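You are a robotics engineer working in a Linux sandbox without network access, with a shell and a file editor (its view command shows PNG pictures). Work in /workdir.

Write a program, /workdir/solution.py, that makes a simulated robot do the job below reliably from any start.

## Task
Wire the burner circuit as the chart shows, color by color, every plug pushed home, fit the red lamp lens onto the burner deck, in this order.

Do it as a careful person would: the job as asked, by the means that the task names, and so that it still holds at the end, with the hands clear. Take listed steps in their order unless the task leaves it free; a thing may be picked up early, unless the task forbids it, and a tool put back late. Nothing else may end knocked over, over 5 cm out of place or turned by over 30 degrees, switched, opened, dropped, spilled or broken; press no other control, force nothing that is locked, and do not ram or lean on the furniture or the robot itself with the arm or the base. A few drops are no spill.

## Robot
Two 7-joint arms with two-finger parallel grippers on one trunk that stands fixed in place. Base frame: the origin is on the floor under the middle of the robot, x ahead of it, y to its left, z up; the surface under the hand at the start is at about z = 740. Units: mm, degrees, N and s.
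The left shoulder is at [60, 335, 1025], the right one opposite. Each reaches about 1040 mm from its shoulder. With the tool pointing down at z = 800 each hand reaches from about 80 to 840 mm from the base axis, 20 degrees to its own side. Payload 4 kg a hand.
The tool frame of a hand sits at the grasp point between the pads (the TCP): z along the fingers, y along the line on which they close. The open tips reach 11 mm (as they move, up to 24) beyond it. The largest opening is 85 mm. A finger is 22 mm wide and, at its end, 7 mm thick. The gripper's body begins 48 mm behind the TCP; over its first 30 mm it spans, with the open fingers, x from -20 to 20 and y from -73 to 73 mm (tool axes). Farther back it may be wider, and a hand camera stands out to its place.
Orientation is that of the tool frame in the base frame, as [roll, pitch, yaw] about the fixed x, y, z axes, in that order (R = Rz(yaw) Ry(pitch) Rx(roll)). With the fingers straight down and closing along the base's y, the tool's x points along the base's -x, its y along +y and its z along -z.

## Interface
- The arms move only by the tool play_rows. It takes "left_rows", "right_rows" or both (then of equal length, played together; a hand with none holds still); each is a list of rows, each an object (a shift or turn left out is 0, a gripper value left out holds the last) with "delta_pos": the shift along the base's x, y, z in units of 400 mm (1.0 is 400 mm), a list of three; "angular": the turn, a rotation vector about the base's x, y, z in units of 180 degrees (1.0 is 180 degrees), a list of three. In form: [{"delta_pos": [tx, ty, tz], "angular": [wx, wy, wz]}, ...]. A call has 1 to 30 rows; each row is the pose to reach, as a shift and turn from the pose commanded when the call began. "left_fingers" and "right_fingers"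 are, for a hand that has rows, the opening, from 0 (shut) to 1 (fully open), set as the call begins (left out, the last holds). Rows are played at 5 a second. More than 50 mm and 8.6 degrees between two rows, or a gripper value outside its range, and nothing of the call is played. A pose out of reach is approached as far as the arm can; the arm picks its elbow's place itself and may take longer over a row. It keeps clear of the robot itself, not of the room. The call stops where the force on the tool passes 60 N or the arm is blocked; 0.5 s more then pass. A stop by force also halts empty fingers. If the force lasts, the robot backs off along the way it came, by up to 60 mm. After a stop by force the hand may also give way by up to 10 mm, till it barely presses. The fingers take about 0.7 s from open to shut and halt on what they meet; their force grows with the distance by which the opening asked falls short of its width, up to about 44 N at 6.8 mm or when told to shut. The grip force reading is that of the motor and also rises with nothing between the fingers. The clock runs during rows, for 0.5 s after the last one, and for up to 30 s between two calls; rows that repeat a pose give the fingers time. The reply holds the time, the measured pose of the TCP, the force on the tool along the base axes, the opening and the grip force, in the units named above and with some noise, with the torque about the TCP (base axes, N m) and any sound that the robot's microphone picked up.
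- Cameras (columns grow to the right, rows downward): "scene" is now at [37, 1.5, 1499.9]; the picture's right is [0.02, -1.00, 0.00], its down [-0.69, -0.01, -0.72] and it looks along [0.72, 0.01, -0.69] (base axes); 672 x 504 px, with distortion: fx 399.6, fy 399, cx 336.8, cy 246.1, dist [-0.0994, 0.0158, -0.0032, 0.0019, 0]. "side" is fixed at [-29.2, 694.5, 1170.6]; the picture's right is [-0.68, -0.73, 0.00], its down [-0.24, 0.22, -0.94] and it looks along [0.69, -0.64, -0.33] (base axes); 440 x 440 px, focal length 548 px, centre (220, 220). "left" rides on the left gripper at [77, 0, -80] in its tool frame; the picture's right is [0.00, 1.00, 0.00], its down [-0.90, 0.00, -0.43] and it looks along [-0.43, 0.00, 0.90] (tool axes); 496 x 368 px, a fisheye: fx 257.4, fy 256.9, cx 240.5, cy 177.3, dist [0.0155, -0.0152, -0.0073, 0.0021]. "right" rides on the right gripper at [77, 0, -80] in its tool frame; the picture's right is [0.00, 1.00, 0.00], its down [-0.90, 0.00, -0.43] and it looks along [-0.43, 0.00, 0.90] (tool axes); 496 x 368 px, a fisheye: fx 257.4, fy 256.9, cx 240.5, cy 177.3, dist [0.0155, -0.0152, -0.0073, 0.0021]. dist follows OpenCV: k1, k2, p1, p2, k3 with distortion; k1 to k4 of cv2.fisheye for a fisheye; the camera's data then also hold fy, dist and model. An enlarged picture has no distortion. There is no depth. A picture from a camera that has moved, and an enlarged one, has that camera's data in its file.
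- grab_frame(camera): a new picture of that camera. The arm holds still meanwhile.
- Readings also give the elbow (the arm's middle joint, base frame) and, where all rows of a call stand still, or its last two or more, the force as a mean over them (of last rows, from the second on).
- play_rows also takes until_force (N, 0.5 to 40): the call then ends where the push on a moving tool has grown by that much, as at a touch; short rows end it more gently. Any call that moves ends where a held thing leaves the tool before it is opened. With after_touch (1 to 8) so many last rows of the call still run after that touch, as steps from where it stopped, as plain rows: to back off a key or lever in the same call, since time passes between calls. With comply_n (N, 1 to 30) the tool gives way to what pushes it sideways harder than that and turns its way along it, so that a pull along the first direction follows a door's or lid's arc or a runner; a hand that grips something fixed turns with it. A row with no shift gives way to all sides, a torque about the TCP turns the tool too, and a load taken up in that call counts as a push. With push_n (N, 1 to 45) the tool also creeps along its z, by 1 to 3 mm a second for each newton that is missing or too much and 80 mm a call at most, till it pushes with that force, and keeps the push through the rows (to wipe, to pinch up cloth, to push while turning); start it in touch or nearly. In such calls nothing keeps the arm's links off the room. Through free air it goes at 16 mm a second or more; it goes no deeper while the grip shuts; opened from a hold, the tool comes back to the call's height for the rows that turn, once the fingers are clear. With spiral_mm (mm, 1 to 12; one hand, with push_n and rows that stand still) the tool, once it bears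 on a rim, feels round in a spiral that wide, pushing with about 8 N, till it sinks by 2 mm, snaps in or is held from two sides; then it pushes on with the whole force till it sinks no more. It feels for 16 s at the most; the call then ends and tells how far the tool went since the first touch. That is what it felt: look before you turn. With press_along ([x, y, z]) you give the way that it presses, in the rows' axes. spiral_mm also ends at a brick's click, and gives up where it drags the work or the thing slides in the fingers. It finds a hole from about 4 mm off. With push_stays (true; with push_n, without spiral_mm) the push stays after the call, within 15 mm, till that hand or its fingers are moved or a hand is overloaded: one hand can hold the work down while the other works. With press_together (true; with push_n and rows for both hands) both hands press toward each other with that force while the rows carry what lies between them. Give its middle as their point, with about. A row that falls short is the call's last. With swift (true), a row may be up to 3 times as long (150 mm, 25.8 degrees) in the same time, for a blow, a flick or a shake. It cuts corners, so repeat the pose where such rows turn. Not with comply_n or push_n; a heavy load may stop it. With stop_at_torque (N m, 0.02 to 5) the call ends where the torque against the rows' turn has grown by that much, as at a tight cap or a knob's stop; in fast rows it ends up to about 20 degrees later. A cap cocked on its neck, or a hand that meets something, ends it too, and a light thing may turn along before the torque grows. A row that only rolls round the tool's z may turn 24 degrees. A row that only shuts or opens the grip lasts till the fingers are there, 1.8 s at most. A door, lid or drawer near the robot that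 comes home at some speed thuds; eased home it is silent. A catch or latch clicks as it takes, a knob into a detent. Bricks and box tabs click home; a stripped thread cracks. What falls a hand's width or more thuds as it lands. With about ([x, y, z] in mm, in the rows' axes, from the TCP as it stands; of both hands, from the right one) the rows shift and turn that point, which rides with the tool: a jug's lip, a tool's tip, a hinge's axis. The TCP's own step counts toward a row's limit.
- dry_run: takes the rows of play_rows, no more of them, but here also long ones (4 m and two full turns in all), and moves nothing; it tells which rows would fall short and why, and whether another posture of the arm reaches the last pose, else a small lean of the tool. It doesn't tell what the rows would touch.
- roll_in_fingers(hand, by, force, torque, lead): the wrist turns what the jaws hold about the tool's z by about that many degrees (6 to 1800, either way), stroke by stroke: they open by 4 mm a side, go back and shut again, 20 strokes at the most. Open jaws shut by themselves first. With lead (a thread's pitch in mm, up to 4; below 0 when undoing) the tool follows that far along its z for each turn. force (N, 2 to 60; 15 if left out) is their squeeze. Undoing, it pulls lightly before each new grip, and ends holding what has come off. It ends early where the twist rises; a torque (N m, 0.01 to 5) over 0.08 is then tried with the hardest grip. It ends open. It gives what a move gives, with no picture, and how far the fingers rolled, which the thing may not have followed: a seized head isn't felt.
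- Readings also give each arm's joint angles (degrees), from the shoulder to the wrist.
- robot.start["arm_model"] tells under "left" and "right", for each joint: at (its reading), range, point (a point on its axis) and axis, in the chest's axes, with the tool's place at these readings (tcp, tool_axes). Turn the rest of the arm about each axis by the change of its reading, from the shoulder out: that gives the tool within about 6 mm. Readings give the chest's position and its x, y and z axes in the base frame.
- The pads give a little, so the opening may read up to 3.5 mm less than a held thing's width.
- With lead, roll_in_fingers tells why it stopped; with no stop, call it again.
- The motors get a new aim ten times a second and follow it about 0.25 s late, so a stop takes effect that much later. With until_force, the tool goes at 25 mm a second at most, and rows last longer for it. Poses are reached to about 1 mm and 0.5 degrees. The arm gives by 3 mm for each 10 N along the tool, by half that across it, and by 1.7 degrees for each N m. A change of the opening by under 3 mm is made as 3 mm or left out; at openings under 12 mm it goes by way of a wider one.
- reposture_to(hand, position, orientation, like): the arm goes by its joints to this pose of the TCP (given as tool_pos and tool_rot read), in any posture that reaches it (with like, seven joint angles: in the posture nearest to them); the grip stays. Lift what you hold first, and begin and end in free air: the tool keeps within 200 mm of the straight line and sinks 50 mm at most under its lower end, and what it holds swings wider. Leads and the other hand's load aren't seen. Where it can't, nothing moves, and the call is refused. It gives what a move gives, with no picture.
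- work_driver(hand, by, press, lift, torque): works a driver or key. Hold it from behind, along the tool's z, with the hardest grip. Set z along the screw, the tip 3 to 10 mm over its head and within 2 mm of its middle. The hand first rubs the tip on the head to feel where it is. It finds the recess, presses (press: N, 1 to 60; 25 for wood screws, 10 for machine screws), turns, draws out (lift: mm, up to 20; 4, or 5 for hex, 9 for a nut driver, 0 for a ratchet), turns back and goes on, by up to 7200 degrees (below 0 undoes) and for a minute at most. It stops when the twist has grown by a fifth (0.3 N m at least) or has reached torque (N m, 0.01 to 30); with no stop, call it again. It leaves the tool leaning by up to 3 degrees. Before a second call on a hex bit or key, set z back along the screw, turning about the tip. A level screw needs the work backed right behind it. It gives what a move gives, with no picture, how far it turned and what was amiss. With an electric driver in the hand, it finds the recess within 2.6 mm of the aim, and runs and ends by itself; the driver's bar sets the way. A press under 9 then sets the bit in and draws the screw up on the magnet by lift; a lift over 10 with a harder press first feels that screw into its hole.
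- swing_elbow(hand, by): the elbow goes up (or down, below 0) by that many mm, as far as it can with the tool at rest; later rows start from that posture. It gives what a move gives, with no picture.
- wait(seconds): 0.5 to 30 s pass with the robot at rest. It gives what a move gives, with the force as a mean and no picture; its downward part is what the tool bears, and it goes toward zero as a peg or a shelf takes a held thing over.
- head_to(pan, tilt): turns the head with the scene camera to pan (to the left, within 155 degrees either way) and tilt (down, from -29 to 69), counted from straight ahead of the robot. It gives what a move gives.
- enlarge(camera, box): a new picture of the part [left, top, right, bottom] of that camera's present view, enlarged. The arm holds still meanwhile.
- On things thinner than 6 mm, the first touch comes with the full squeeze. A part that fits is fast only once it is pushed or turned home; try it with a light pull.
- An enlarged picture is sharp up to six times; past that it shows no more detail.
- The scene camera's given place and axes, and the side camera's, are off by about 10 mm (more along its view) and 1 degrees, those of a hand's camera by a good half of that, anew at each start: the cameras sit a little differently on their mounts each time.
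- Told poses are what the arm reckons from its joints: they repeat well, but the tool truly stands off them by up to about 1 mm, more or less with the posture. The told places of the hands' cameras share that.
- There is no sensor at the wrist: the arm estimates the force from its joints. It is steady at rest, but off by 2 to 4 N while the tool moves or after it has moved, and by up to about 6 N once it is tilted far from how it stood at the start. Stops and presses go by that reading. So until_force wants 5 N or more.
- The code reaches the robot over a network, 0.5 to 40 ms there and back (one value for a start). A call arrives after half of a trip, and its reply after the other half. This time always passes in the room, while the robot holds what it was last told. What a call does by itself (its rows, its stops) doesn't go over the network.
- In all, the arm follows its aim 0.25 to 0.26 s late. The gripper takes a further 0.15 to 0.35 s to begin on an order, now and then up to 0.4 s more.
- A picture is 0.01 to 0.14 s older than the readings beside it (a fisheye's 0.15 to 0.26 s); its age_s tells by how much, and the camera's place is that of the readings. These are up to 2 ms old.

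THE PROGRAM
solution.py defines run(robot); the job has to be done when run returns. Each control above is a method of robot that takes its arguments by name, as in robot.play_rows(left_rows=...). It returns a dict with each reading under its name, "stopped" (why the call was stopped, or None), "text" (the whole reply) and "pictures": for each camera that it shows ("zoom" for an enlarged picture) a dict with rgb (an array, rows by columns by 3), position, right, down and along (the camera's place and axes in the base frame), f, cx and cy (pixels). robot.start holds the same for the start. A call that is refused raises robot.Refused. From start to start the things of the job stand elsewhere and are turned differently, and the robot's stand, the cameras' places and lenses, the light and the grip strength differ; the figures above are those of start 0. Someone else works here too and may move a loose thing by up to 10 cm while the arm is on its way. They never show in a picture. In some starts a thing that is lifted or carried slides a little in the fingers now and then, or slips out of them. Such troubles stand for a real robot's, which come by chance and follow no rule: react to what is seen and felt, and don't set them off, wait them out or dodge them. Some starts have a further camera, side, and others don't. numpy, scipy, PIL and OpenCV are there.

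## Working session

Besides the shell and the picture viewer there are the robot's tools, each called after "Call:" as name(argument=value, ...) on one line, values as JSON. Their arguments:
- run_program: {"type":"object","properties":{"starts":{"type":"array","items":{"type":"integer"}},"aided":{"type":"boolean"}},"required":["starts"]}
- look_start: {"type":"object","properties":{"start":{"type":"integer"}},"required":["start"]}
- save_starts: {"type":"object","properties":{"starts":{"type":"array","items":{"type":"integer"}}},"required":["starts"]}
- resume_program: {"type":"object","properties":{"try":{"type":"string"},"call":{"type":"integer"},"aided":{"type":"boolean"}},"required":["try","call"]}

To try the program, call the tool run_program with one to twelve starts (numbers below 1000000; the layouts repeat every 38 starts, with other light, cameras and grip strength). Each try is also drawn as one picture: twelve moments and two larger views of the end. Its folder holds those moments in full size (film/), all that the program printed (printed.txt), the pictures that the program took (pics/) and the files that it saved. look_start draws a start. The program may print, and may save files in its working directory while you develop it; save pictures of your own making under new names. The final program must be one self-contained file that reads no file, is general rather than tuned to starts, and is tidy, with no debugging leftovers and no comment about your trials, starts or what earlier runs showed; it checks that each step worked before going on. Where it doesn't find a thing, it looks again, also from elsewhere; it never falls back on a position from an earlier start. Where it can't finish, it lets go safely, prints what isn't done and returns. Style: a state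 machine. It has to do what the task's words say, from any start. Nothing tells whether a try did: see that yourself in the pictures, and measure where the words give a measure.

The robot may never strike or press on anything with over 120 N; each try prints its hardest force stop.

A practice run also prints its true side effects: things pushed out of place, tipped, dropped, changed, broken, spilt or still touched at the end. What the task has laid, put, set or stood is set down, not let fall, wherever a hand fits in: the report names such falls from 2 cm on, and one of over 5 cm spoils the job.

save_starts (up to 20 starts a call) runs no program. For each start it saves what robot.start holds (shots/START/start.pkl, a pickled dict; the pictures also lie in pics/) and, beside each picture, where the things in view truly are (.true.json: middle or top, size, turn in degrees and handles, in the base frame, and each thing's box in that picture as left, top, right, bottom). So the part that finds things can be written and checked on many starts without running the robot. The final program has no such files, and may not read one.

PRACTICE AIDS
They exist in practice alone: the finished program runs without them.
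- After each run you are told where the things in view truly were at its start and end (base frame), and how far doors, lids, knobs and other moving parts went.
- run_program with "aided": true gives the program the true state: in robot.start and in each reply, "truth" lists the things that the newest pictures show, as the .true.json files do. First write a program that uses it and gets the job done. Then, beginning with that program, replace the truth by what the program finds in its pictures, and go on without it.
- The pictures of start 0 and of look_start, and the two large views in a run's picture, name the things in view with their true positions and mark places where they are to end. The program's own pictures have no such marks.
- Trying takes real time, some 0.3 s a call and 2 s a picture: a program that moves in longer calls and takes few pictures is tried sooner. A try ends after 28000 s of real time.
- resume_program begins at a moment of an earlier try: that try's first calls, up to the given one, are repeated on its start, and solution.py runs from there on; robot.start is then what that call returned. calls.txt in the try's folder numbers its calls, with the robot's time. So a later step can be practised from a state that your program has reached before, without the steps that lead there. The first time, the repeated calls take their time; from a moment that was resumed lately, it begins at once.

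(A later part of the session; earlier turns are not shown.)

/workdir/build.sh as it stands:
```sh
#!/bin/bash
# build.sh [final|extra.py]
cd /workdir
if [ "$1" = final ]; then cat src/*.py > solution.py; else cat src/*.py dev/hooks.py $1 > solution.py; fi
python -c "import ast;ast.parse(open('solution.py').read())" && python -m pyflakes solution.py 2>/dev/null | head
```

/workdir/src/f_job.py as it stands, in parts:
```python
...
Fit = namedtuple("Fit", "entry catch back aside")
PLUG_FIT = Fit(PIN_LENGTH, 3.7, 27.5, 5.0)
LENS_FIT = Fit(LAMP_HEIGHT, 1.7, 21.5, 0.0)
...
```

```bash
cd /workdir && sed -n 248,560p src/f_job.py
```

```text
        for place in FAR_LOOKS:
            middle = self.deck.outer((*place, height))
            body.turn_head(middle)
            found += find(body.look("scene", middle, 240), middle, 330)
        likely = [vec(*part.at(-12)[:2], middle[2]) for part in sorted(found, key=self.promise, reverse=True)[:4]]
        return likely + [self.deck.outer((*place, height)) for place in NEAR_LOOKS]

    def next_lead(self):
        """The next place to look at and the arm for it; the other is parked."""
        if not self.leads:
            self.tried = []
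            raise Trouble(f"the {self.thing} is not to be seen")
        place = self.leads.pop(0)
        arm = self.body.left if place[1] > self.deck.origin[1] else self.body.right
        self.park(self.body.other(arm))
        self.rise(arm, 900)
        return place, arm

    def overlooking(self, arm, place, axes, distance):
        """A pose for a look at a place on the table that keeps the hand off the chart and the plugs."""
        x, y, z = self.deck.inner(place)
        target = self.deck.outer((min(x, 50), y, z + 70 * (self.room(place) < 0)))
        return arm.eased(self.body.aiming(arm, target, axes, distance), target, 680)

    # -- the deck

    def survey(self):
        body = self.body
        for arm in body.arms:
            self.park(arm)
        for sideways in (0, 150, -150):
            middle = vec(580, sideways, TABLE_Z)
            body.turn_head(middle)
            self.deck = find_deck(body.look("scene", middle, 380))
            if self.deck is not None:
                return self.calibrate
        raise Trouble("the burner deck is not to be seen")

    def calibrate(self):
        """Looks at the sockets from many sides to learn where the deck and the cameras really are."""
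        body = self.body
        middle = self.deck.outer((5, 60, 40))
        views = [body.look("scene", middle, 130)]
        for arm in body.arms:
            for index, (swing, lean, distance) in enumerate(
                    ((0, 20, 260), (-10, 36, 200), (10, 30, 190), (45, 30, 220), (45, 8, 220))):
                pose = body.aiming(arm, middle, attitude(arm.azimuth + swing * arm.side, lean), distance)
                pose = arm.eased(pose, middle)
                if index == 0:
                    body.travel(arm, pose)
                body.play({arm: pose}, rest=2, opening=0)
                views.append(body.look(arm.name, middle, 115))
            self.park(arm)
        for reach, slack, needed in ((35, 4.0, 1), (20, 3.0, 2), (3, 1.5, 3), (1, 1.0, 3)):
            sightings = [(view, find_sockets(view, self.deck, reach, slack)) for view in views]
            sightings = [(view, seen) for view, seen in sightings if len(seen) >= 6]
            if any(sum(view.name == arm.name for view, _ in sightings) < needed for arm in body.arms):
                raise Trouble("the sockets are not to be seen")
            self.deck, miss = adjust(sightings, self.deck, body.mounts)
        if miss > 0.6:
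            raise Trouble("the views of the sockets do not agree")
        self.calibrated = True
        return self.find_wire

    # -- a wire from the table into the hands

    def loose_plugs(self, view, near, reach):
        return lying_plugs(view, self.colour, near, reach,
                           lambda places: self.in_reach(places) & (self.room(places) > 0))

    def find_wire(self):
        self.leads = self.scan(self.loose_plugs, BODY_RADIUS)
        return self.inspect_wire

    def inspect_wire(self):
        """Takes a near look at the most promising place and picks the plug that is best to take."""
        body = self.body
        place, arm = self.next_lead()
        body.travel(arm, self.overlooking(arm, place, attitude(180 + 90 * arm.side), 250))
        body.grip(arm, 22)
        view = body.look(arm.name, place, 130)
        plugs = self.loose_plugs(view, place, 150)[:2]
        plugs = [plug for plug in plugs if plug.score > max(0.65, plugs[0].score - 0.2) and self.promise(plug) > 0.2]
        if not plugs:
            return self.inspect_wire

        def cost(plug):
            across = np.cross(UP, plug.axis)
            prints = grid(np.arange(-24, 1, 2), (-19, -16, -13, -10, 10, 13, 16, 19))
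            points = plug.face + prints[:, :1] * plug.axis + prints[:, 1:] * across - UP * 3
            stretch = arm.stretch(Frame(plug.at(-12) + UP * 20, attitude(0)))
            return 4 * clutter(view, points) + max(stretch - 690, 0) / 120 + stretch / 2000 - self.promise(plug)

        self.holder, self.target = arm, min(plugs, key=cost)
        return self.grasp_wire

    def grasp_wire(self):
        body, arm, plug = self.body, self.holder, self.target

        def grasp(plug):
            middle = plug.at(-12)
            pose = arm.eased(Frame(middle + UP * (FINGER_TIP - 4.2), attitude(azimuth_of(plug.axis))), middle, 722)
            return Frame(pose.origin + UP * (middle[2] - 4.4 - fingertips(pose, 15)[:, 2].min()), pose.axes)

        self.tried.append(plug.face)
        pose = grasp(plug)
        self.hover(arm, Frame(pose.origin - pose.axes[:, 2] * 30, pose.axes), 22)
        view = body.look(arm.name, plug.at(-10), 45)
        plugs = [other for other in self.loose_plugs(view, plug.at(-12), 12) if other.score > 0.6]
        if not plugs:
            raise Trouble(f"the {self.thing} is not where it was seen")
        height = plug.face[2]
        plug = fit_part([view], self.colour, plug_outline, plugs[0],
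                        lambda fit: vec((fit.face[2] - height) / 0.5, fit.axis[2] / 0.02))
        self.straddle(arm, grasp(plug), plug.axis * [1, 1, 0])
        body.grip(arm, 0)
        if not 9 < arm.opening < 11.8:
            body.grip(arm, 22)
            raise Trouble(f"the {self.thing} was missed")
        arm.held, arm.upright = plug.into(arm.tool), False
        return self.lift_wire

    def straddle(self, arm, pose, ahead):
        """Brings the open fingers down to a pose round a lying plug.

        If they land on something, they come down ahead of the plug instead and shove their way back along it.
        """
        body = self.body
        for distance in (0, 20, 38):
            landing = pose.origin + ahead * distance
            if distance and self.room(fingertips(Frame(landing, pose.axes), 18)).min() < 0:
                break
            body.move({arm: Frame(landing + UP * 13, pose.axes)}, step=10)
            body.play({arm: Frame(landing, pose.axes)}, step=3, until_force=8)
            short = arm.tool.origin[2] - landing[2]
            if short < 3.5:
                if distance:
                    body.play({arm: Frame(pose.origin + UP * (short + 0.7), pose.axes)}, step=3, until_force=10)
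                return
            body.play({arm: Frame(landing + UP * 13, pose.axes)}, step=5)
        raise Trouble(f"there is no room for the fingers round the {self.thing}")

    def lift_wire(self):
        body, arm = self.body, self.holder
        start = arm.aim.origin
        body.play({arm: arm.eased(arm.shifted(UP * 50), start + UP * 50, 715)}, step=15)
        high = vec(min(start[0], 720), start[1], HANG_HEIGHT)
        unwinding = turn("z", arm.side * (np.clip(arm.joints[6], -110, 110) - arm.joints[6]))
        body.play({arm: arm.eased(Frame(high, arm.tool.axes @ unwinding), high, 700)}, step=18)
        self.check_holds()
        front = vec(self.bench(arm, 0)[0], high[1], HANG_HEIGHT + 20)
        body.play({arm: Frame(front, arm.tool.axes)}, step=30)
        self.check_holds()
        body.travel(arm, self.hanging_pose(arm))
        return self.catch_plug

    def sight_hanging(self, arm, near, reach):
        """The plug that hangs from the holder, seen by both hands at once, or None."""
        views = [self.body.look(hand.name, near, reach + 25) for hand in (arm, self.holder)]
        guess = hanging_plug(views, self.colour, near, reach)
        if guess is None or guess.score < 0.55:
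            return None
        plug = fit_part(views, self.colour, plug_outline, guess, lambda fit: (fit.face - guess.face) / 4,
                        (2.0, 1.4, 0.9, 0.5, 0.3))
        return plug if plug.score > 0.3 and angle_between(plug.axis, -UP) < 40 else None

    def await_hanging(self, arm, near, reach):
        """The hanging plug, once two looks in a row show it at the same place."""
        last = None
        for attempt in range(10):
            self.check_holds()
            plug = self.sight_hanging(arm, near, reach) if last is None else self.sight_hanging(arm, last.at(-12), 30)
            if plug is not None and last is not None and length(plug.at(-12) - last.at(-12)) < 1.5 + 0.2 * attempt:
                return plug
            if plug is None and last is None and attempt >= 2:
                break
            last = plug
            self.body.wait(0.5 + 0.25 * (attempt % 3))
        raise Trouble(f"the hanging {self.thing} is not to be seen at rest")

    def catch_plug(self):
        """The free hand takes the plug that hangs from the holder."""
        body = self.body
        arm = body.other(self.holder)
        near = self.bench(self.holder, HANG_HEIGHT - HANG_DROP)
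        self.check_holds()
        axes = attitude(catching_azimuth(arm, Part(near, -UP)), LEAN)
        body.move({arm: body.aiming(arm, near, axes, 240)}, rest=3, opening=FULL_OPENING)
        plug = self.await_hanging(arm, near, 95)
        azimuth = catching_azimuth(arm, plug)
        back = unit(heading(azimuth) + 0.4 * UP)
        for _ in range(3):
            pose, last = holding(plug, azimuth), plug
            body.move({arm: Frame(pose.origin + back * 24, pose.axes)}, step=25, rest=2, opening=45)
            plug = self.await_hanging(arm, plug.at(-12), 30)
            if length(plug.at(-12) - last.at(-12)) < 5:
                break
        body.move({arm: holding(plug, azimuth)}, step=10, rest=1, opening=32)
        self.close_on(arm, plug)
        return self.measure_plugs if self.holder.upright else self.change_over

    def close_on(self, arm, plug):
        """Shuts the fingers on a plug that points down."""
        self.body.grip(arm, 0)
        if not 8.5 < arm.opening < 12.5:
            self.let_go(arm, 28)
            raise Trouble(f"the {self.thing} was missed")
        held = plug.into(arm.tool)
        arm.held, arm.upright = Part(held.face * [1, 0, 1], unit(held.axis * [1, 0, 1])), True

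    def level_hands(self, middle):
        """Brings both hands, with the wire slack between them, to either side of a place."""
        body = self.body
        high, low = sorted(body.arms, key=lambda arm: -arm.tool.origin[2])
        if high.tool.origin[2] > low.tool.origin[2] + 120:
            aside = vec(0, high.side, 0)
            body.move({high: high.shifted(aside * 40 - UP * 100), low: low.shifted(UP * 90 - aside * 60)}, step=25)
        body.move({arm: Frame(middle + vec(0, 70 * arm.side, 0), attitude(arm.azimuth, 30)) for arm in body.arms},
                  step=25)

    def change_over(self):
        """The hand that has its plug well rises; the other, the holder so far, sinks and lets its plug hang."""
        body, old = self.body, self.holder
        new = body.other(old)
        self.level_hands(self.bench(new, HANG_HEIGHT - 80))
        self.check_holds()
        body.move({old: Frame(self.bench(new, HANG_HEIGHT - 160) + vec(0, 60 * old.side, 0), old.aim.axes),
                   new: self.hanging_pose(new)}, step=25, rest=1)
        self.check_holds()
        self.let_go(old, 45)
        self.holder = new
        return self.catch_plug

    def hang_wire(self):
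        """Brings a wire that one hand holds back to where it hangs free."""
        body, arm = self.body, self.holder
        free = body.other(arm)
        body.play({free: free.shifted(heading(free.azimuth) * 70 + UP * 40)}, step=25)
        self.park(free)
        self.rise(arm, self.hanging_pose(arm).origin[2])
        self.check_holds()
        body.travel(arm, self.hanging_pose(arm))
        return self.lay_wire if self.failures["catch_plug"] >= len(HANG_WAYS) else self.catch_plug

    def lay_wire(self):
        """Lays the wire down, to take it anew."""
        self.set_down(self.holder, self.clear_place(), trail=130 * self.holder.side)
        self.failures["catch_plug"] = 0
        return self.find_wire

    # -- parts between the fingers

    def fit_held(self, arm, views, known, doubt):
        """Fits the part between an arm's fingers, within about doubt mm of a known pose."""
        tool = arm.tool

        def constraints(fit):
            local = fit.into(tool)
            return np.concatenate([(local.face - known.face) / vec(doubt, 0.6, doubt),
                                   (local.axis - known.axis) / vec(doubt / 30, 0.02, doubt / 30)])

        reaches = np.geomspace(max(0.6 * doubt, 0.6), 0.3, 5)
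        return fit_part(views, self.colour, self.outline, known.out_of(tool), constraints, reaches, (0.1, 0.8)).into(tool)

    def measure_held(self, arm):
        """Finds how a part lies between the fingers, with the cameras of both hands."""
        body = self.body
        part = arm.held.out_of(arm.tool)
        views = [body.look(arm.name, part.at(-9), 38), body.look(body.other(arm).name, part.face, 34)]
        arm.held = self.fit_held(arm, views, search_held(views, self.colour, self.outline, arm.held, arm.tool), 2.0)

    def check_unmoved(self, arm, view, marks):
        """Raises Trouble if the hand's own view shows these points of its part off their places."""
        same = self.fit_held(arm, [view], arm.held, 0.2)
        if same.score < 0.65:
            now = search_held([view], self.colour, self.outline, arm.held, arm.tool)
            before, after = (arm.tool.outer([part.at(along) for along in marks]) for part in (arm.held, now))
            if abs(view.project(after) - view.project(before)).max() > 1.3 * view.scale(before[0]):
                raise Trouble(f"the {self.thing} has moved in the fingers")
        arm.held = same

    def measure_plugs(self):
        """Brings the hands side by side, so that each plug is seen by both hands' cameras."""
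        body, busy = self.body, self.busy
        middle = self.bench(body.right, 900)
        middle[0] = max(middle[0], 415)
        if len(busy) == 1:
            middle = (self.socket(body.left) + self.socket(body.right)) / 2 + vec(-45, -30, 120)
        elif abs(body.left.tool.origin[2] - body.right.tool.origin[2]) > 120:
            self.level_hands(middle + UP * 80)
        middle = middle + UP * 10 * (self.failures["insert_plug"] % 3)
        goals = {arm: presenting(arm.held if arm in busy and well_held(arm.held) else USUAL_HOLD,
                                 middle + vec(0, 48 * arm.side, 0), attitude(arm.azimuth, LEAN)) for arm in body.arms}
        body.move({arm: Frame(vec(*arm.aim.origin[:2], goals[arm].origin[2]), arm.aim.axes) for arm in body.arms},
                  step=25)
        body.move(goals, step=25, rest=3)
        self.check_holds()
        for arm in busy:
            self.measure_held(arm)
        for arm in busy:
            if not well_held(arm.held):
                arm.upright = False
                raise Trouble(f"the {self.thing} lies badly in the fingers")
        return self.insert_plug

    # -- into the sockets

    def come_over(self, arm, pose):
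        """Brings a hand down to a pose at its socket, while the other waits beside it or stands aside."""
        body, other = self.body, self.body.other(arm)
        if other.held is None:
            self.stand_aside(other)
        for shift in (vec(-30, 0, 90), vec(0, 0, 0)):
```

```bash
cd /workdir && cat src/e_robot.py && cat dev/hooks.py && cat dev/sum.sh dev/lg.sh
```

```text
# ---------------------------------------------------------------- the robot

class Trouble(Exception):
    """A step did not come out as it should."""


class Arm:
    """One arm: its readings, its geometry and what it holds."""

    def __init__(self, body, name):
        start = body.reply
        model = start["arm_model"][name]
        self.body, self.name = body, name
        self.side = 1 if name == "left" else -1
        self.azimuth = 180 - 40 * self.side
        shoulder, elbow, wrist = np.array(model["point"], float)[1::2]
        self.shoulder = shoulder + start["chest position"]
        self.upper, self.lower = length(elbow - shoulder), length(wrist - elbow)
        self.wrist = Frame(vec(*model["tcp"]), np.array(model["tool_axes"], float).T).inner(wrist)
        self.limits = np.array(model["range"], float).T
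        self.aim = self.tool
        self.held = None
        self.upright = False
        self.pushing = 0

    @property
    def tool(self):
        reply = self.body.reply
        return Frame(vec(*reply[self.name + "_tool_pos"]), turn("xyz", reply[self.name + "_tool_rot"]))

    @property
    def opening(self):
        return self.body.reply[self.name + "_grip_width"]

    @property
    def force(self):
        return vec(*self.body.reply[self.name + "_ft_force"])

    @property
    def joints(self):
        return vec(*self.body.reply[self.name + "_joint angles"])

    @property
    def swivel(self):
        """By how many degrees the elbow stands outward from its highest place."""
        middle, up, out = self.elbow_circle(self.tool)
        elbow = self.body.reply[self.name + "_elbow"] - middle
        return float(np.degrees(np.arctan2(elbow @ out, elbow @ up)))

    def has_way(self, pose):
        """Whether a straight move to a pose leaves the joints clear of their ends."""
        quarter_turn = angle_between(self.aim.axes[:, 0], pose.axes[:, 0]) < 100
        return quarter_turn and self.best_swivel((self.aim, pose), self.joints)[1] > 8

    def near(self, pose):
        return length(self.tool.origin - pose.origin) < 12 and abs(self.tool.axes - pose.axes).max() < 0.15

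    def shifted(self, shift):
        return Frame(self.aim.origin + shift, self.aim.axes)

    def stretch(self, pose):
        """The distance from shoulder to wrist in a pose."""
        return length(pose.outer(self.wrist) - self.shoulder)

    def eased(self, pose, about, limit=700):
        """The pose, leaned toward the shoulder round a point till the arm's stretch is within limit."""
        hinge = unit(np.cross(UP, self.shoulder - about))
        for lean in range(46):
            axes = spin(hinge * lean)
            leaned = Frame(about + axes @ (pose.origin - about), axes @ pose.axes)
            if self.stretch(leaned) <= limit:
                break
        return leaned

    def elbow_circle(self, pose):
        """The middle of the circle on which the elbow may be in a pose, and its radii upward and outward."""
        line, stretch = unit(pose.outer(self.wrist) - self.shoulder), self.stretch(pose)
        along = min((self.upper ** 2 - self.lower ** 2 + stretch ** 2) / (2 * stretch), self.upper - 1)
        leftward = unit(np.cross(UP, line)) * np.sqrt(self.upper ** 2 - along ** 2)
        return self.shoulder + line * along, np.cross(line, leftward), leftward * self.side

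    def elbow(self, pose, swivel):
        middle, up, out = self.elbow_circle(pose)
        return middle + heading(swivel)[..., :2] @ np.array([up, out])

    def posture(self, pose, swivel):
        """The joint angles for a pose, roughly; for many swivels, a row for each."""
        elbow = self.elbow(pose, swivel)
        links = np.array(np.broadcast_arrays(UP, unit(elbow - self.shoulder), unit(pose.outer(self.wrist) - elbow),
                                             pose.axes[:, 2]))
        hinges = np.array(np.broadcast_arrays(vec(0, 1, 0), *unit(np.cross(links[:-1], links[1:])), -pose.axes[:, 1]))
        joints = np.empty((7, *np.shape(swivel)))
        joints[::2] = self.side * np.arctan2((np.cross(hinges[:-1], hinges[1:]) * links).sum(-1),
                                             (hinges[:-1] * hinges[1:]).sum(-1))
        joints[1::2] = np.arccos((links[:-1] * links[1:]).sum(-1))
        joints[0] *= -1
        return np.degrees(joints.T)

    def best_swivel(self, poses, like):
        """The swivel that keeps the joints clear of their ends and of straight joints in all the poses.

        The joints are taken to turn the short way from the angles in like.
        """
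        swivels = np.arange(15.0, 121, 5)
        slack = np.full(len(swivels), 30.0)
        for pose in poses:
            like = like + (self.posture(pose, swivels) - like + 180) % 360 - 180
            margins = np.minimum(like - self.limits[0], self.limits[1] - like)
            slack = np.min([slack, *np.delete(margins, 3, 1).T, like[:, 1], like[:, 5]], 0)
        best = np.argmax(slack - abs(swivels - 80) / 8)
        return swivels[best], slack[best]


# By how many mm for each newton a hand creeps sideways under a push, at a lean of 90 degrees.
CREEP = 0.2


class Body:
    """The robot's controls, in terms of poses and views."""

    def __init__(self, robot):
        self.robot, self.reply = robot, robot.start
        self.left, self.right = self.arms = Arm(self, "left"), Arm(self, "right")
        self.mounts = {name: np.zeros(6) for name in ("scene", "left", "right")}
        self.pictures = dict(robot.start["pictures"])
        self.eyes = {}
        for arm in self.arms:
            told = View(arm.name, self.pictures[arm.name], None).told
            self.eyes[arm.name] = Frame(arm.tool.inner(told.origin), arm.tool.axes.T @ told.axes)

    def other(self, arm):
        return self.right if arm is self.left else self.left

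    def call(self, control, **arguments):
        try:
            reply = getattr(self.robot, control)(**arguments)
        except self.robot.Refused as refusal:
            raise Trouble(f"{control} was refused: {refusal}") from refusal
        if "left_tool_pos" in reply:
            self.reply = reply
        return reply

    def wait(self, seconds):
        self.call("wait", seconds=seconds)

    def play(self, goals, step=40.0, rest=0, opening=None, **options):
        """Moves the arms straight toward their goals, step mm a row, in one call."""
        for arm, goal in goals.items():
            if length(goal.outer(arm.wrist) - arm.aim.outer(arm.wrist)) > 100 and arm.aim.origin[2] > TABLE_Z + 55:
                self.place_elbow(arm, goal, 20)
        ways = {arm: (goal.origin - arm.aim.origin,
                      Rotation.from_matrix(goal.axes @ arm.aim.axes.T).as_rotvec(degrees=True))
                for arm, goal in goals.items()}
        count = int(np.ceil(max(max(length(shift) / step, length(swing) / 8, 1) for shift, swing in ways.values())))
        count = min(count, 30 - rest)
        shares = np.minimum(np.arange(1, count + rest + 1) / count, 1)
        for arm, (shift, swing) in ways.items():
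            options[arm.name + "_rows"] = [{"delta_pos": (shift * share / 400).tolist(),
                                            "angular": (swing * share / 180).tolist()} for share in shares]
            if opening is not None:
                options[arm.name + "_fingers"] = opening / FULL_OPENING
        reply = self.call("play_rows", **options)
        cut = reply["stopped"] or "push_n" in options or any("out of reach" in key for key in reply)
        for arm, goal in goals.items():
            astray = length(goal.origin - arm.tool.origin) > 2.5 + 0.35 * length(arm.force)
            arm.aim = arm.tool if cut or astray else goal
        return reply

    def move(self, goals, **options):
        """Like play, but the goals have to be reached."""
        for _ in range(2):
            reply = self.play(goals, **options)
            short = [arm for arm, goal in goals.items() if not arm.near(goal)]
            if not short:
                return
            if reply["stopped"]:
                break
            for arm in short:
                self.place_elbow(arm, goals[arm], 4)
        raise Trouble(f"the {short[0].name} arm fell short of its goal")

    def place_elbow(self, arm, goal, tolerance):
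        """Swings the elbow, which drifts as the arm moves, to where it leaves the joints most room on the way."""
        swivel, _ = arm.best_swivel((arm.aim, goal), arm.joints)
        if arm.swivel > 0 and abs(swivel - arm.swivel) > tolerance:
            by = (arm.elbow(arm.tool, swivel) - arm.elbow(arm.tool, arm.swivel))[2]
            if abs(by) > 15:
                self.call("swing_elbow", hand=arm.name, by=float(np.clip(by, -300, 300)))

    def settle(self, arm, goal):
        """Takes up what little is left between the tool and its goal."""
        for _ in range(2):
            if length(arm.tool.origin - goal.origin) > 0.9:
                arm.aim = arm.tool
                self.move({arm: goal}, step=6, rest=1)

    def press(self, arm, force, **options):
        """Pushes straight down; tells whether something snapped home.

        Under a firm push a leaning hand creeps sideways, the way its fingers point. The rows make up for that.
        """
        firm = max(force - 9, 0)
        goal = arm.shifted(arm.aim.axes[:, 2] * [1, 1, 0] * CREEP * (arm.pushing - firm))
        reply = self.play({arm: goal}, rest=8, push_n=force, press_along=[0, 0, -1], **options)
        arm.pushing = 0 if reply["stopped"] else firm
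        return any(sound in str(reply.get("heard")) for sound in ("snap", "click"))

    def push(self, arm, forces):
        """Pushes with one force after the other till something snaps home, eases off, and tells whether it did."""
        snapped = any(self.press(arm, force) for force in forces)
        return self.press(arm, 2) or snapped

    def grip(self, arm, opening):
        self.play({arm: arm.aim}, rest=3, opening=opening)

    def travel(self, arm, goal, *ahead):
        """Takes an arm through free air to a pose, in a posture that also suits the poses ahead."""
        swivel, slack = arm.best_swivel((goal, *ahead), vec(0, 50, -90, 90, 60, 60, 70))
        unwound, unwound_slack = arm.best_swivel((goal, *ahead), vec(0, 50, -90, 90, 60, 60, -70))
        if slack < min(12, unwound_slack):
            swivel = unwound
        try:
            self.call("reposture_to", hand=arm.name, position=goal.origin.tolist(),
                      orientation=Rotation.from_matrix(goal.axes).as_euler("xyz", degrees=True).tolist(),
                      like=arm.posture(goal, swivel).tolist())
        except Trouble:
            self.play({arm: goal}, step=25)
        arm.aim = goal if length(goal.origin - arm.tool.origin) < 2.5 else arm.tool

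    def turn_head(self, point):
        sight = point - self.pictures["scene"]["position"]
        self.call("head_to", pan=float(np.degrees(np.arctan2(sight[1], sight[0]))),
                  tilt=float(min(np.degrees(np.arctan2(-sight[2], length(sight[:2]))), 68)))
        self.pictures["scene"] = self.call("grab_frame", camera="scene")["pictures"]["scene"]

    def look(self, name, point, radius):
        """An enlarged view of what lies within radius of a point."""
        first = self.pictures[name]
        if name == "scene":
            local = View(name, first, self.mounts[name]).camera().inner(point)
            off = length(local[:2]) / local[2]
            off *= 1 + first["dist"][0] * off ** 2
        else:
            local = self.eyes[name].inner(getattr(self, name).tool.inner(point))
            off = np.arctan2(length(local[:2]), local[2])
        size = vec(*first["rgb"].shape[1::-1])
        half = np.clip(first["f"] * radius / length(local), size[0] / 13, size[1] / 2)
        middle = vec(first["cx"], first["cy"]) + first["f"] * off * unit(local[:2] + 1e-9)
        middle = np.clip(middle, half, size - half)
        box = np.concatenate([middle - half, middle + half]).round().astype(int).tolist()
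        picture = self.call("enlarge", camera=name, box=box)["pictures"]["zoom"]
        return View(name, picture, self.mounts[name], [(arm.tool, arm.opening) for arm in self.arms])

    def aiming(self, arm, point, axes, distance):
        """The pose with these axes from which the hand's camera sees a point clear of the fingers."""
        return Frame(point - axes @ (self.eyes[arm.name].origin + unit(vec(-0.3, 0, 1)) * distance), axes)



# ================= development hooks (not part of the final program) =================
import pickle as _pk, time as _tm, traceback as _tb, os as _os
np.set_printoptions(suppress=True, precision=1, linewidth=200)
_D = dict(n=0, truth=[], job=None, pic=0)
def _log(*a):
    with open('log.txt', 'a') as f: print(*a, file=f)
_call = Body.call
def _hcall(self, control, **kw):
    _D['n'] += 1
    try: r = _call(self, control, **kw)
    except Trouble as e:
        _log('  #%d REFUSED' % _D['n'], e); raise
    if control in ('enlarge', 'grab_frame'):
        _D['truth'] = r.get('truth', []); _D['pic'] = r['pictures'].get('zoom'); return r
    if control == 'head_to': return r
    ex = {k[:40]: str(v)[:70] for k, v in r.items() if k not in self.robot.start and 'allow' not in k and 'mean force' not in k and 'stops so far' not in k}
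    s = '  #%d %.0fs %s' % (_D['n'], r['clock'], control[:4])
    for arm in self.arms:
        if arm.name + '_rows' in kw or kw.get('hand') == arm.name or (control == 'wait' and arm.held is not None):
            s += ' %s%s F%s w%.1f' % (arm.name[0].upper(), arm.tool.origin, arm.force.round(), arm.opening)
            s += ' sw%.0f' % arm.swivel
            if control in ('reposture_to', 'swing_elbow') or any('reach' in k for k in r): s += ' q%s' % np.round(r[arm.name + '_joint angles']).astype(int)
            elif arm.held is not None and (arm.upright or not _D['job'].wires):
                d = arm.held.out_of(arm.tool).face - (_D['job'].socket(arm) if _D['job'].wires else _D['job'].deck.outer(LAMP))
                if length(d) < 35: s += ' REL%s' % d
    _log(s, {k: v for k, v in kw.items() if k in ('until_force', 'push_n', 'spiral_mm')} or '', ex or '', 'STOP ' + str(r['stopped'])[:60] if r['stopped'] else '')
    return r
Body.call = _hcall
_look = Body.look
def _hlook(self, name, point, radius):
    v = _look(self, name, point, radius); v.n = _D['n']; v.truth = _D['truth']
    _os.makedirs('v', exist_ok=True)
    _pk.dump(dict(name=name, picture=_D['pic'], mount=v.mount.copy(), truth=v.truth, point=point,
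                  hands=[(t.origin, t.axes, o) for t, o in v.hands], state=_D.get('state'),
                  colour=_D['job'].colour, seated=set(_D['job'].seated),
                  deck=None if _D['job'].deck is None else (_D['job'].deck.origin, _D['job'].deck.axes)), open('v/%04d.pkl' % v.n, 'wb'))
    return v
Body.look = _hlook
def _vs(view, colour, p):
    T = [t for t in view.truth if t['name'] == colour + ' bullet plug']
    s = '%s tilt %.1f az %.0f s%.2f' % (p.at(-9), angle_between(p.axis, -UP), azimuth_of(p.axis), p.score)
    if T:
        t = min(T, key=lambda t: length(p.at(-9) - t['centre'])); s += ' err%s truetilt %d' % (p.at(-9) - t['centre'], t['tilt'])
    return s
def _wrap(name, show):
    f = globals()[name]
    def g(*a, **k):
        t = _tm.process_time(); r = f(*a, **k); _log('   >', name, '%.1fs' % (_tm.process_time() - t), show(r, *a)); return r
    globals()[name] = g
def _keep(views, r, lens=False):
    with open('fits.pkl', 'ab') as f: _pk.dump(([v.n for v in views], [(p.face, p.axis, p.score) for p in r], lens), f)
    return [v.n for v in views]
_wrap('fit_part', lambda r, views, c, o, *a: '%s %s' % (_keep(views, [r], o is lens_outline), _vs(views[-1], c if o is plug_outline else 'none', r)))
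_wrap('lens_spots', lambda r, view, *a: '%s %s' % (view.n, [(p.face.round().tolist(), round(p.score, 2)) for p in r[:3]]))
_wrap('hanging_plug', lambda r, views, c, *a: r and '%s %s' % ([v.n for v in views], _vs(views[-1], c, r)))
_wrap('lying_plugs', lambda r, view, c, *a: '%s %s' % (_keep([view], r), ' | '.join(_vs(view, c, p) for p in r[:3])))
_wrap('find_deck', lambda r, *a: r and (r.origin, azimuth_of(r.axes[:, 0])))
_wrap('adjust', lambda r, s, d, m: (r[0].origin, round(azimuth_of(r[0].axes[:, 0]), 2), round(r[1], 2), [len(x[1]) for x in s], m))
_wrap('socket_shift', lambda r, v, *a: (v.n, r))
def _state(name):
    f = getattr(Job, name)
    def g(self, *a):
        _D['job'] = self; _D['state'] = name; _log('==', name, self.wires[0][0] if self.wires else '', 'after #%d' % _D['n'])
        try: return f(self, *a)
        except Exception as e:
            _log('!! TROUBLE', name, e if isinstance(e, Trouble) else _tb.format_exc()); raise
    g.__name__ = name; setattr(Job, name, g)
for _n in 'survey calibrate find_wire inspect_wire grasp_wire lay_wire check_work turn_lens lift_wire catch_plug change_over measure_plugs insert_plug check_wires hang_wire unplug reseat recover find_lens inspect_lens raise_lens lift_lens fit_lens check_lens give_up finish'.split():
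    if hasattr(Job, _n): _state(_n)
#!/bin/bash
# sum.sh RUN : one block a start
for d in /workdir/runs/$1_start*; do echo "## $(basename $d) calls $(tail -1 $d/calls.txt | cut -d' ' -f1) snaps $(grep -c "'heard': '.*\(snap\|click\)" $d/log.txt)"; grep -E "TROUBLE|STOP|thud|REFUSED|Error|crack" $d/log.txt -n | grep -v "'until_force'" | cut -c1-${2:-130} | head -${3:-12}; done
#!/bin/bash
# lg.sh run pattern
d=$(ls -d /workdir/runs/* | tail -1); [ "$1" != - ] && d=$(ls -d /workdir/runs/$1* | head -1)
grep -E "$2" $d/log.txt | sed -e "s/{'stopped in row[^}]*}//; s/'stopped in row[^}]*}//; s/STOP stopped in row.*/STOP/; s/'until_force'/uf/" | cut -c1-${3:-200}
```

```bash
cd /workdir && cp -r src src_v4 && sed -i 's/PLUG_FIT = Fit(PIN_LENGTH, 3.7, 27.5, 5.0)/PLUG_FIT = Fit(PIN_LENGTH, 3.7, 26.0, 5.0)/' src/f_job.py && ./build.sh && df -h /workdir | tail -1 && du -sh runs
```

```text
/dev/vda        252G  6.2G   75G   8% /
4.6G	runs
```

Call:
run_program(starts=[18,20,24,28,26,34,33,22], aided=true)

```text
start 18: the program ran to its end; ended at 811 s after 593 calls; force stops 0; side effects: none; picture: runs/029_start18/film.png
truly, at the start (base frame, mm): black wire middle [652.0, 431.0, 743.0]; black bullet plug middle [626.0, 343.0, 745.0], turned 172.0 degrees; black bullet plug middle [670.0, 342.0, 745.0], turned 3.0 degrees; red wire middle [588.0, 370.0, 743.0]; red bullet plug middle [540.0, 292.0, 745.0], turned 158.0 degrees; red bullet plug middle [582.0, 279.0, 745.0], turned -8.0 degrees; orange wire middle [412.0, 381.0, 743.0]; orange bullet plug middle [418.0, 290.0, 745.0], turned 24.0 degrees; orange bullet plug middle [460.0, 303.0, 745.0], turned 21.0 degrees; yellow wire middle [777.0, -286.0, 743.0]; yellow bullet plug middle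 [748.0, -199.0, 745.0], turned 8.0 degrees; yellow bullet plug middle [792.0, -196.0, 745.0], turned 8.0 degrees; blue wire middle [573.0, -268.0, 743.0]; blue bullet plug middle [561.0, -178.0, 745.0], turned 157.0 degrees; blue bullet plug middle [605.0, -183.0, 745.0], turned 5.0 degrees; burner deck middle [598.0, 45.0, 764.0], turned -90.0 degrees
truly, at the end (base frame, mm): black wire middle [651.0, 178.0, 824.0]; black bullet plug middle [598.0, 131.0, 791.0], turned 173.0 degrees; black bullet plug middle [624.0, 195.0, 787.0], turned -173.0 degrees; red wire middle [617.0, 144.0, 817.0]; red bullet plug middle [578.0, 195.0, 787.0], turned -165.0 degrees; red bullet plug middle [564.0, 131.0, 791.0], turned 109.0 degrees; orange wire middle [650.0, 113.0, 798.0]; orange bullet plug middle [598.0, 103.0, 791.0], turned -119.0 degrees; orange bullet plug middle [657.0, 77.0, 787.0], turned 110.0 degrees; yellow wire middle [650.0, 55.0, 814.0]; yellow bullet plug middle [619.0, 17.0, 787.0], turned 2.0 degrees; yellow bullet plug middle [598.0, 75.0, 791.0], turned 108.0 degrees; blue wire middle [616.0, 62.0, 827.0]; blue bullet plug middle [585.0, 17.0, 787.0], turned -1.0 degrees; blue bullet plug middle [564.0, 75.0, 791.0], turned 104.0 degrees; burner deck middle [598.0, 45.0, 764.0], turned -90.0 degrees

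start 20: the program ran to its end; ended at 810 s after 600 calls; force stops 0; side effects: none; picture: runs/029_start20/film.png
truly, at the start (base frame, mm): black wire middle [702.0, 299.0, 743.0]; black bullet plug middle [734.0, 213.0, 745.0], turned -151.0 degrees; black bullet plug middle [770.0, 238.0, 745.0], turned 39.0 degrees; red wire middle [635.0, 369.0, 743.0]; red bullet plug middle [619.0, 279.0, 745.0], turned 5.0 degrees; red bullet plug middle [663.0, 282.0, 746.0], turned 86.0 degrees; orange wire middle [471.0, 323.0, 743.0]; orange bullet plug middle [489.0, 234.0, 745.0], turned 32.0 degrees; orange bullet plug middle [529.0, 252.0, 745.0], turned 28.0 degrees; yellow wire middle [722.0, -360.0, 743.0]; yellow bullet plug middle [684.0, -276.0, 745.0], turned 14.0 degrees; yellow bullet plug middle [728.0, -268.0, 745.0], turned 14.0 degrees; blue wire middle [499.0, -350.0, 743.0]; blue bullet plug middle [467.0, -264.0, 745.0], turned 170.0 degrees; blue bullet plug middle [511.0, -260.0, 745.0], turned 17.0 degrees; burner deck middle [648.0, -5.0, 764.0], turned -90.0 degrees
truly, at the end (base frame, mm): black wire middle [694.0, 102.0, 802.0]; black bullet plug middle [674.0, 145.0, 787.0], turned -175.0 degrees; black bullet plug middle [648.0, 81.0, 791.0], turned 111.0 degrees; red wire middle [660.0, 110.0, 813.0]; red bullet plug middle [628.0, 145.0, 787.0], turned -162.0 degrees; red bullet plug middle [614.0, 81.0, 791.0], turned 108.0 degrees; orange wire middle [704.0, 70.0, 803.0]; orange bullet plug middle [648.0, 53.0, 791.0], turned -121.0 degrees; orange bullet plug middle [707.0, 27.0, 787.0], turned 110.0 degrees; yellow wire middle [699.0, 4.0, 811.0]; yellow bullet plug middle [669.0, -33.0, 787.0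], turned -3.0 degrees; yellow bullet plug middle [648.0, 25.0, 791.0], turned 109.0 degrees; blue wire middle [667.0, 11.0, 828.0]; blue bullet plug middle [635.0, -33.0, 787.0], turned -6.0 degrees; blue bullet plug middle [614.0, 25.0, 791.0], turned 106.0 degrees; burner deck middle [648.0, -5.0, 764.0], turned -90.0 degrees

start 24: the program ran to its end; ended at 1320 s after 882 calls; force stops 0; side effects: none; picture: runs/029_start24/film.png
truly, at the start (base frame, mm): black wire middle [686.0, 338.0, 743.0]; black bullet plug middle [713.0, 251.0, 745.0], turned -154.0 degrees; black bullet plug middle [751.0, 274.0, 745.0], turned 37.0 degrees; red wire middle [507.0, 419.0, 744.0]; red bullet plug middle [524.0, 329.0, 746.0], turned 68.0 degrees; red bullet plug middle [567.0, 351.0, 746.0], turned 167.0 degrees; orange wire middle [528.0, 357.0, 743.0]; orange bullet plug middle [486.0, 276.0, 745.0], turned -7.0 degrees; orange bullet plug middle [529.0, 266.0, 745.0], turned -9.0 degrees; yellow wire middle [609.0, -309.0, 743.0]; yellow bullet plug middle [640.0, -222.0, 745.0], turned -30.0 degrees; yellow bullet plug middle [677.0, -246.0, 745.0], turned -29.0 degrees; blue wire middle [499.0, -303.0, 743.0]; blue bullet plug middle [485.0, -212.0, 745.0], turned 159.0 degrees; blue bullet plug middle [529.0, -217.0, 745.0], turned 6.0 degrees; burner deck middle [548.0, 45.0, 764.0], turned -90.0 degrees
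truly, at the end (base frame, mm): black wire middle [594.0, 152.0, 802.0]; black bullet plug middle [574.0, 195.0, 787.0], turned -170.0 degrees; black bullet plug middle [548.0, 131.0, 791.0], turned 110.0 degrees; red wire middle [567.0, 162.0, 828.0]; red bullet plug middle [528.0, 195.0, 787.0], turned -116.0 degrees; red bullet plug middle [514.0, 131.0, 791.0], turned 107.0 degrees; orange wire middle [613.0, 117.0, 798.0]; orange bullet plug middle [548.0, 103.0, 791.0], turned -121.0 degrees; orange bullet plug middle [607.0, 77.0, 787.0], turned 112.0 degrees; yellow wire middle [598.0, 53.0, 810.0]; yellow bullet plug middle [569.0, 17.0, 787.0], turned -2.0 degrees; yellow bullet plug middle [548.0, 75.0, 791.0], turned 109.0 degrees; blue wire middle [566.0, 66.0, 822.0]; blue bullet plug middle [535.0, 17.0, 787.0], turned -11.0 degrees; blue bullet plug middle [514.0, 75.0, 791.0], turned 109.0 degrees; burner deck middle [548.0, 45.0, 764.0], turned -90.0 degrees
the lens did not go home
the lens has moved in the fingers
the lens lies badly in the fingers
the lens lies badly in the fingers
the lens did not go home
the lens did not go home
the lens did not go home

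start 28: the program ran to its end; ended at 851 s after 610 calls; force stops 0; side effects: none; picture: runs/029_start28/film.png
truly, at the start (base frame, mm): black wire middle [785.0, 321.0, 743.0]; black bullet plug middle [721.0, 255.0, 745.0], turned 144.0 degrees; black bullet plug middle [759.0, 233.0, 745.0], turned -25.0 degrees; red wire middle [614.0, 441.0, 743.0]; red bullet plug middle [586.0, 355.0, 745.0], turned 172.0 degrees; red bullet plug middle [630.0, 351.0, 745.0], turned 6.0 degrees; orange wire middle [549.0, 374.0, 743.0]; orange bullet plug middle [495.0, 301.0, 745.0], turned -16.0 degrees; orange bullet plug middle [535.0, 284.0, 745.0], turned -20.0 degrees; yellow wire middle [822.0, -246.0, 743.0]; yellow bullet plug middle [759.0, -179.0, 745.0], turned 33.0 degrees; yellow bullet plug middle [797.0, -158.0, 745.0], turned 33.0 degrees; blue wire middle [519.0, -262.0, 743.0]; blue bullet plug middle [463.0, -189.0, 745.0], turned -173.0 degrees; blue bullet plug middle [504.0, -172.0, 745.0], turned 34.0 degrees; burner deck middle [598.0, 45.0, 764.0], turned -90.0 degrees
truly, at the end (base frame, mm): black wire middle [644.0, 154.0, 804.0]; black bullet plug middle [624.0, 195.0, 787.0], turned -171.0 degrees; black bullet plug middle [598.0, 131.0, 791.0], turned 109.0 degrees; red wire middle [580.0, 181.0, 872.0]; red bullet plug middle [564.0, 131.0, 791.0], turned -173.0 degrees; red bullet plug middle [578.0, 195.0, 787.0], turned 169.0 degrees; orange wire middle [665.0, 122.0, 804.0]; orange bullet plug middle [598.0, 103.0, 791.0], turned -116.0 degrees; orange bullet plug middle [657.0, 77.0, 787.0], turned 110.0 degrees; yellow wire middle [651.0, 55.0, 818.0]; yellow bullet plug middle [619.0, 17.0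, 787.0], turned 2.0 degrees; yellow bullet plug middle [598.0, 75.0, 791.0], turned 110.0 degrees; blue wire middle [617.0, 61.0, 828.0]; blue bullet plug middle [585.0, 17.0, 787.0], turned -6.0 degrees; blue bullet plug middle [564.0, 75.0, 791.0], turned 104.0 degrees; burner deck middle [598.0, 45.0, 764.0], turned -90.0 degrees

start 26: the program ran to its end; ended at 826 s after 601 calls; force stops 0; side effects: none; picture: runs/029_start26/film.png
truly, at the start (base frame, mm): black wire middle [788.0, 242.0, 743.0]; black bullet plug middle [799.0, 151.0, 745.0], turned -165.0 degrees; black bullet plug middle [840.0, 167.0, 745.0], turned 26.0 degrees; red wire middle [585.0, 342.0, 743.0]; red bullet plug middle [604.0, 253.0, 745.0], turned -158.0 degrees; red bullet plug middle [643.0, 273.0, 745.0], turned 36.0 degrees; orange wire middle [513.0, 219.0, 743.0]; orange bullet plug middle [444.0, 159.0, 745.0], turned -28.0 degrees; orange bullet plug middle [481.0, 134.0, 745.0], turned -32.0 degrees; yellow wire middle [706.0, -329.0, 743.0]; yellow bullet plug middle [714.0, -238.0, 745.0], turned -16.0 degrees; yellow bullet plug middle [756.0, -252.0, 745.0], turned -15.0 degrees; blue wire middle [632.0, -348.0, 743.0]; blue bullet plug middle [609.0, -259.0, 745.0], turned 165.0 degrees; blue bullet plug middle [653.0, -259.0, 745.0], turned 12.0 degrees; burner deck middle [648.0, -5.0, 764.0], turned -90.0 degrees
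truly, at the end (base frame, mm): black wire middle [666.0, 132.0, 864.0]; black bullet plug middle [648.0, 81.0, 791.0], turned 173.0 degrees; black bullet plug middle [674.0, 145.0, 787.0], turned -162.0 degrees; red wire middle [666.0, 94.0, 823.0]; red bullet plug middle [628.0, 145.0, 787.0], turned -164.0 degrees; red bullet plug middle [614.0, 81.0, 791.0], turned 108.0 degrees; orange wire middle [702.0, 67.0, 802.0]; orange bullet plug middle [648.0, 53.0, 791.0], turned -122.0 degrees; orange bullet plug middle [707.0, 27.0, 787.0], turned 112.0 degrees; yellow wire middle [698.0, 3.0, 809.0]; yellow bullet plug middle [669.0, -33.0, 787.0], turned -1.0 degrees; yellow bullet plug middle [648.0, 25.0, 791.0], turned 103.0 degrees; blue wire middle [666.0, 11.0, 827.0]; blue bullet plug middle [635.0, -33.0, 787.0], turned -4.0 degrees; blue bullet plug middle [614.0, 25.0, 791.0], turned 103.0 degrees; burner deck middle [648.0, -5.0, 764.0], turned -90.0 degrees

start 34: the program ran to its end; ended at 823 s after 607 calls; force stops 0; side effects: none; picture: runs/029_start34/film.png
truly, at the start (base frame, mm): black wire middle [784.0, 336.0, 743.0]; black bullet plug middle [794.0, 244.0, 745.0], turned -166.0 degrees; black bullet plug middle [836.0, 260.0, 745.0], turned 25.0 degrees; red wire middle [545.0, 242.0, 743.0]; red bullet plug middle [501.0, 169.0, 745.0], turned -25.0 degrees; red bullet plug middle [522.0, 153.0, 745.0], turned -29.0 degrees; orange wire middle [447.0, 341.0, 743.0]; orange bullet plug middle [428.0, 252.0, 745.0], turned 9.0 degrees; orange bullet plug middle [472.0, 254.0, 745.0], turned 5.0 degrees; yellow wire middle [718.0, -394.0, 743.0]; yellow bullet plug middle [711.0, -302.0, 745.0], turned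 -6.0 degrees; yellow bullet plug middle [755.0, -310.0, 745.0], turned -6.0 degrees; blue wire middle [603.0, -352.0, 743.0]; blue bullet plug middle [590.0, -262.0, 745.0], turned 158.0 degrees; blue bullet plug middle [633.0, -266.0, 745.0], turned 5.0 degrees; burner deck middle [648.0, -5.0, 764.0], turned -90.0 degrees
truly, at the end (base frame, mm): black wire middle [695.0, 102.0, 803.0]; black bullet plug middle [674.0, 145.0, 787.0], turned -167.0 degrees; black bullet plug middle [648.0, 81.0, 791.0], turned 108.0 degrees; red wire middle [659.0, 104.0, 825.0]; red bullet plug middle [628.0, 145.0, 787.0], turned -155.0 degrees; red bullet plug middle [614.0, 81.0, 791.0], turned 110.0 degrees; orange wire middle [705.0, 70.0, 805.0]; orange bullet plug middle [648.0, 53.0, 791.0], turned -114.0 degrees; orange bullet plug middle [707.0, 27.0, 787.0], turned 111.0 degrees; yellow wire middle [697.0, 2.0, 808.0]; yellow bullet plug middle [669.0, -33.0, 787.0], turned 6.0 degrees; yellow bullet plug middle [648.0, 25.0, 791.0], turned 107.0 degrees; blue wire middle [666.0, 12.0, 828.0]; blue bullet plug middle [635.0, -33.0, 787.0], turned -3.0 degrees; blue bullet plug middle [614.0, 25.0, 791.0], turned 104.0 degrees; burner deck middle [648.0, -5.0, 764.0], turned -90.0 degrees

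start 33: the program ran to its end; ended at 850 s after 607 calls; force stops 0; side effects: none; picture: runs/029_start33/film.png
truly, at the start (base frame, mm): black wire middle [700.0, 348.0, 743.0]; black bullet plug middle [659.0, 267.0, 745.0], turned 161.0 degrees; black bullet plug middle [701.0, 257.0, 745.0], turned -8.0 degrees; red wire middle [601.0, 426.0, 743.0]; red bullet plug middle [544.0, 355.0, 745.0], turned 149.0 degrees; red bullet plug middle [585.0, 336.0, 745.0], turned -20.0 degrees; orange wire middle [398.0, 383.0, 743.0]; orange bullet plug middle [428.0, 296.0, 745.0], turned 40.0 degrees; orange bullet plug middle [465.0, 320.0, 745.0], turned 36.0 degrees; yellow wire middle [723.0, -315.0, 743.0]; yellow bullet plug middle [659.0, -249.0, 745.0], turned 34.0 degrees; yellow bullet plug middle [697.0, -227.0, 745.0], turned 34.0 degrees; blue wire middle [539.0, -295.0, 743.0]; blue bullet plug middle [489.0, -219.0, 745.0], turned -177.0 degrees; blue bullet plug middle [530.0, -204.0, 745.0], turned 30.0 degrees; burner deck middle [598.0, 45.0, 764.0], turned -90.0 degrees
truly, at the end (base frame, mm): black wire middle [642.0, 178.0, 855.0]; black bullet plug middle [598.0, 131.0, 791.0], turned 179.0 degrees; black bullet plug middle [624.0, 195.0, 787.0], turned 180.0 degrees; red wire middle [609.0, 142.0, 830.0]; red bullet plug middle [578.0, 195.0, 787.0], turned -165.0 degrees; red bullet plug middle [564.0, 131.0, 791.0], turned 110.0 degrees; orange wire middle [652.0, 118.0, 805.0]; orange bullet plug middle [598.0, 103.0, 791.0], turned -124.0 degrees; orange bullet plug middle [657.0, 77.0, 787.0], turned 114.0 degrees; yellow wire middle [651.0, 58.0, 824.0]; yellow bullet plug middle [619.0, 17.0,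 787.0], turned 2.0 degrees; yellow bullet plug middle [598.0, 75.0, 791.0], turned 108.0 degrees; blue wire middle [617.0, 61.0, 828.0]; blue bullet plug middle [585.0, 17.0, 787.0], turned -7.0 degrees; blue bullet plug middle [564.0, 75.0, 791.0], turned 106.0 degrees; burner deck middle [598.0, 45.0, 764.0], turned -90.0 degrees

start 22: the program ran to its end; ended at 1172 s after 785 calls; force stops 0; side effects: none; picture: runs/029_start22/film.png
truly, at the start (base frame, mm): black wire middle [699.0, 384.0, 743.0]; black bullet plug middle [663.0, 300.0, 745.0], turned 165.0 degrees; black bullet plug middle [707.0, 293.0, 745.0], turned -4.0 degrees; red wire middle [564.0, 386.0, 743.0]; red bullet plug middle [528.0, 302.0, 745.0], turned 167.0 degrees; red bullet plug middle [571.0, 294.0, 745.0], turned 0.0 degrees; orange wire middle [403.0, 383.0, 743.0]; orange bullet plug middle [389.0, 293.0, 745.0], turned 12.0 degrees; orange bullet plug middle [433.0, 297.0, 745.0], turned 8.0 degrees; yellow wire middle [800.0, -223.0, 743.0]; yellow bullet plug middle [743.0, -151.0, 745.0], turned 28.0 degrees; yellow bullet plug middle [784.0, -133.0, 745.0], turned 28.0 degrees; blue wire middle [432.0, -302.0, 743.0]; blue bullet plug middle [431.0, -211.0, 745.0], turned 150.0 degrees; blue bullet plug middle [474.0, -221.0, 745.0], turned -2.0 degrees; burner deck middle [598.0, 45.0, 764.0], turned -90.0 degrees
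truly, at the end (base frame, mm): black wire middle [653.0, 171.0, 822.0]; black bullet plug middle [598.0, 131.0, 791.0], turned 176.0 degrees; black bullet plug middle [624.0, 195.0, 787.0], turned 178.0 degrees; red wire middle [614.0, 140.0, 816.0]; red bullet plug middle [578.0, 195.0, 787.0], turned -163.0 degrees; red bullet plug middle [564.0, 131.0, 791.0], turned 104.0 degrees; orange wire middle [648.0, 111.0, 794.0]; orange bullet plug middle [598.0, 103.0, 791.0], turned -122.0 degrees; orange bullet plug middle [657.0, 77.0, 787.0], turned 113.0 degrees; yellow wire middle [647.0, 52.0, 809.0]; yellow bullet plug middle [619.0, 17.0, 787.0], turned 3.0 degrees; yellow bullet plug middle [598.0, 75.0, 791.0], turned 100.0 degrees; blue wire middle [616.0, 63.0, 824.0]; blue bullet plug middle [585.0, 17.0, 787.0], turned -8.0 degrees; blue bullet plug middle [564.0, 75.0, 791.0], turned 105.0 degrees; burner deck middle [598.0, 45.0, 764.0], turned -90.0 degrees
the lens did not go home
the lens did not go home
the lens did not go home
the lens did not go home
the lens lies badly in the fingers
```

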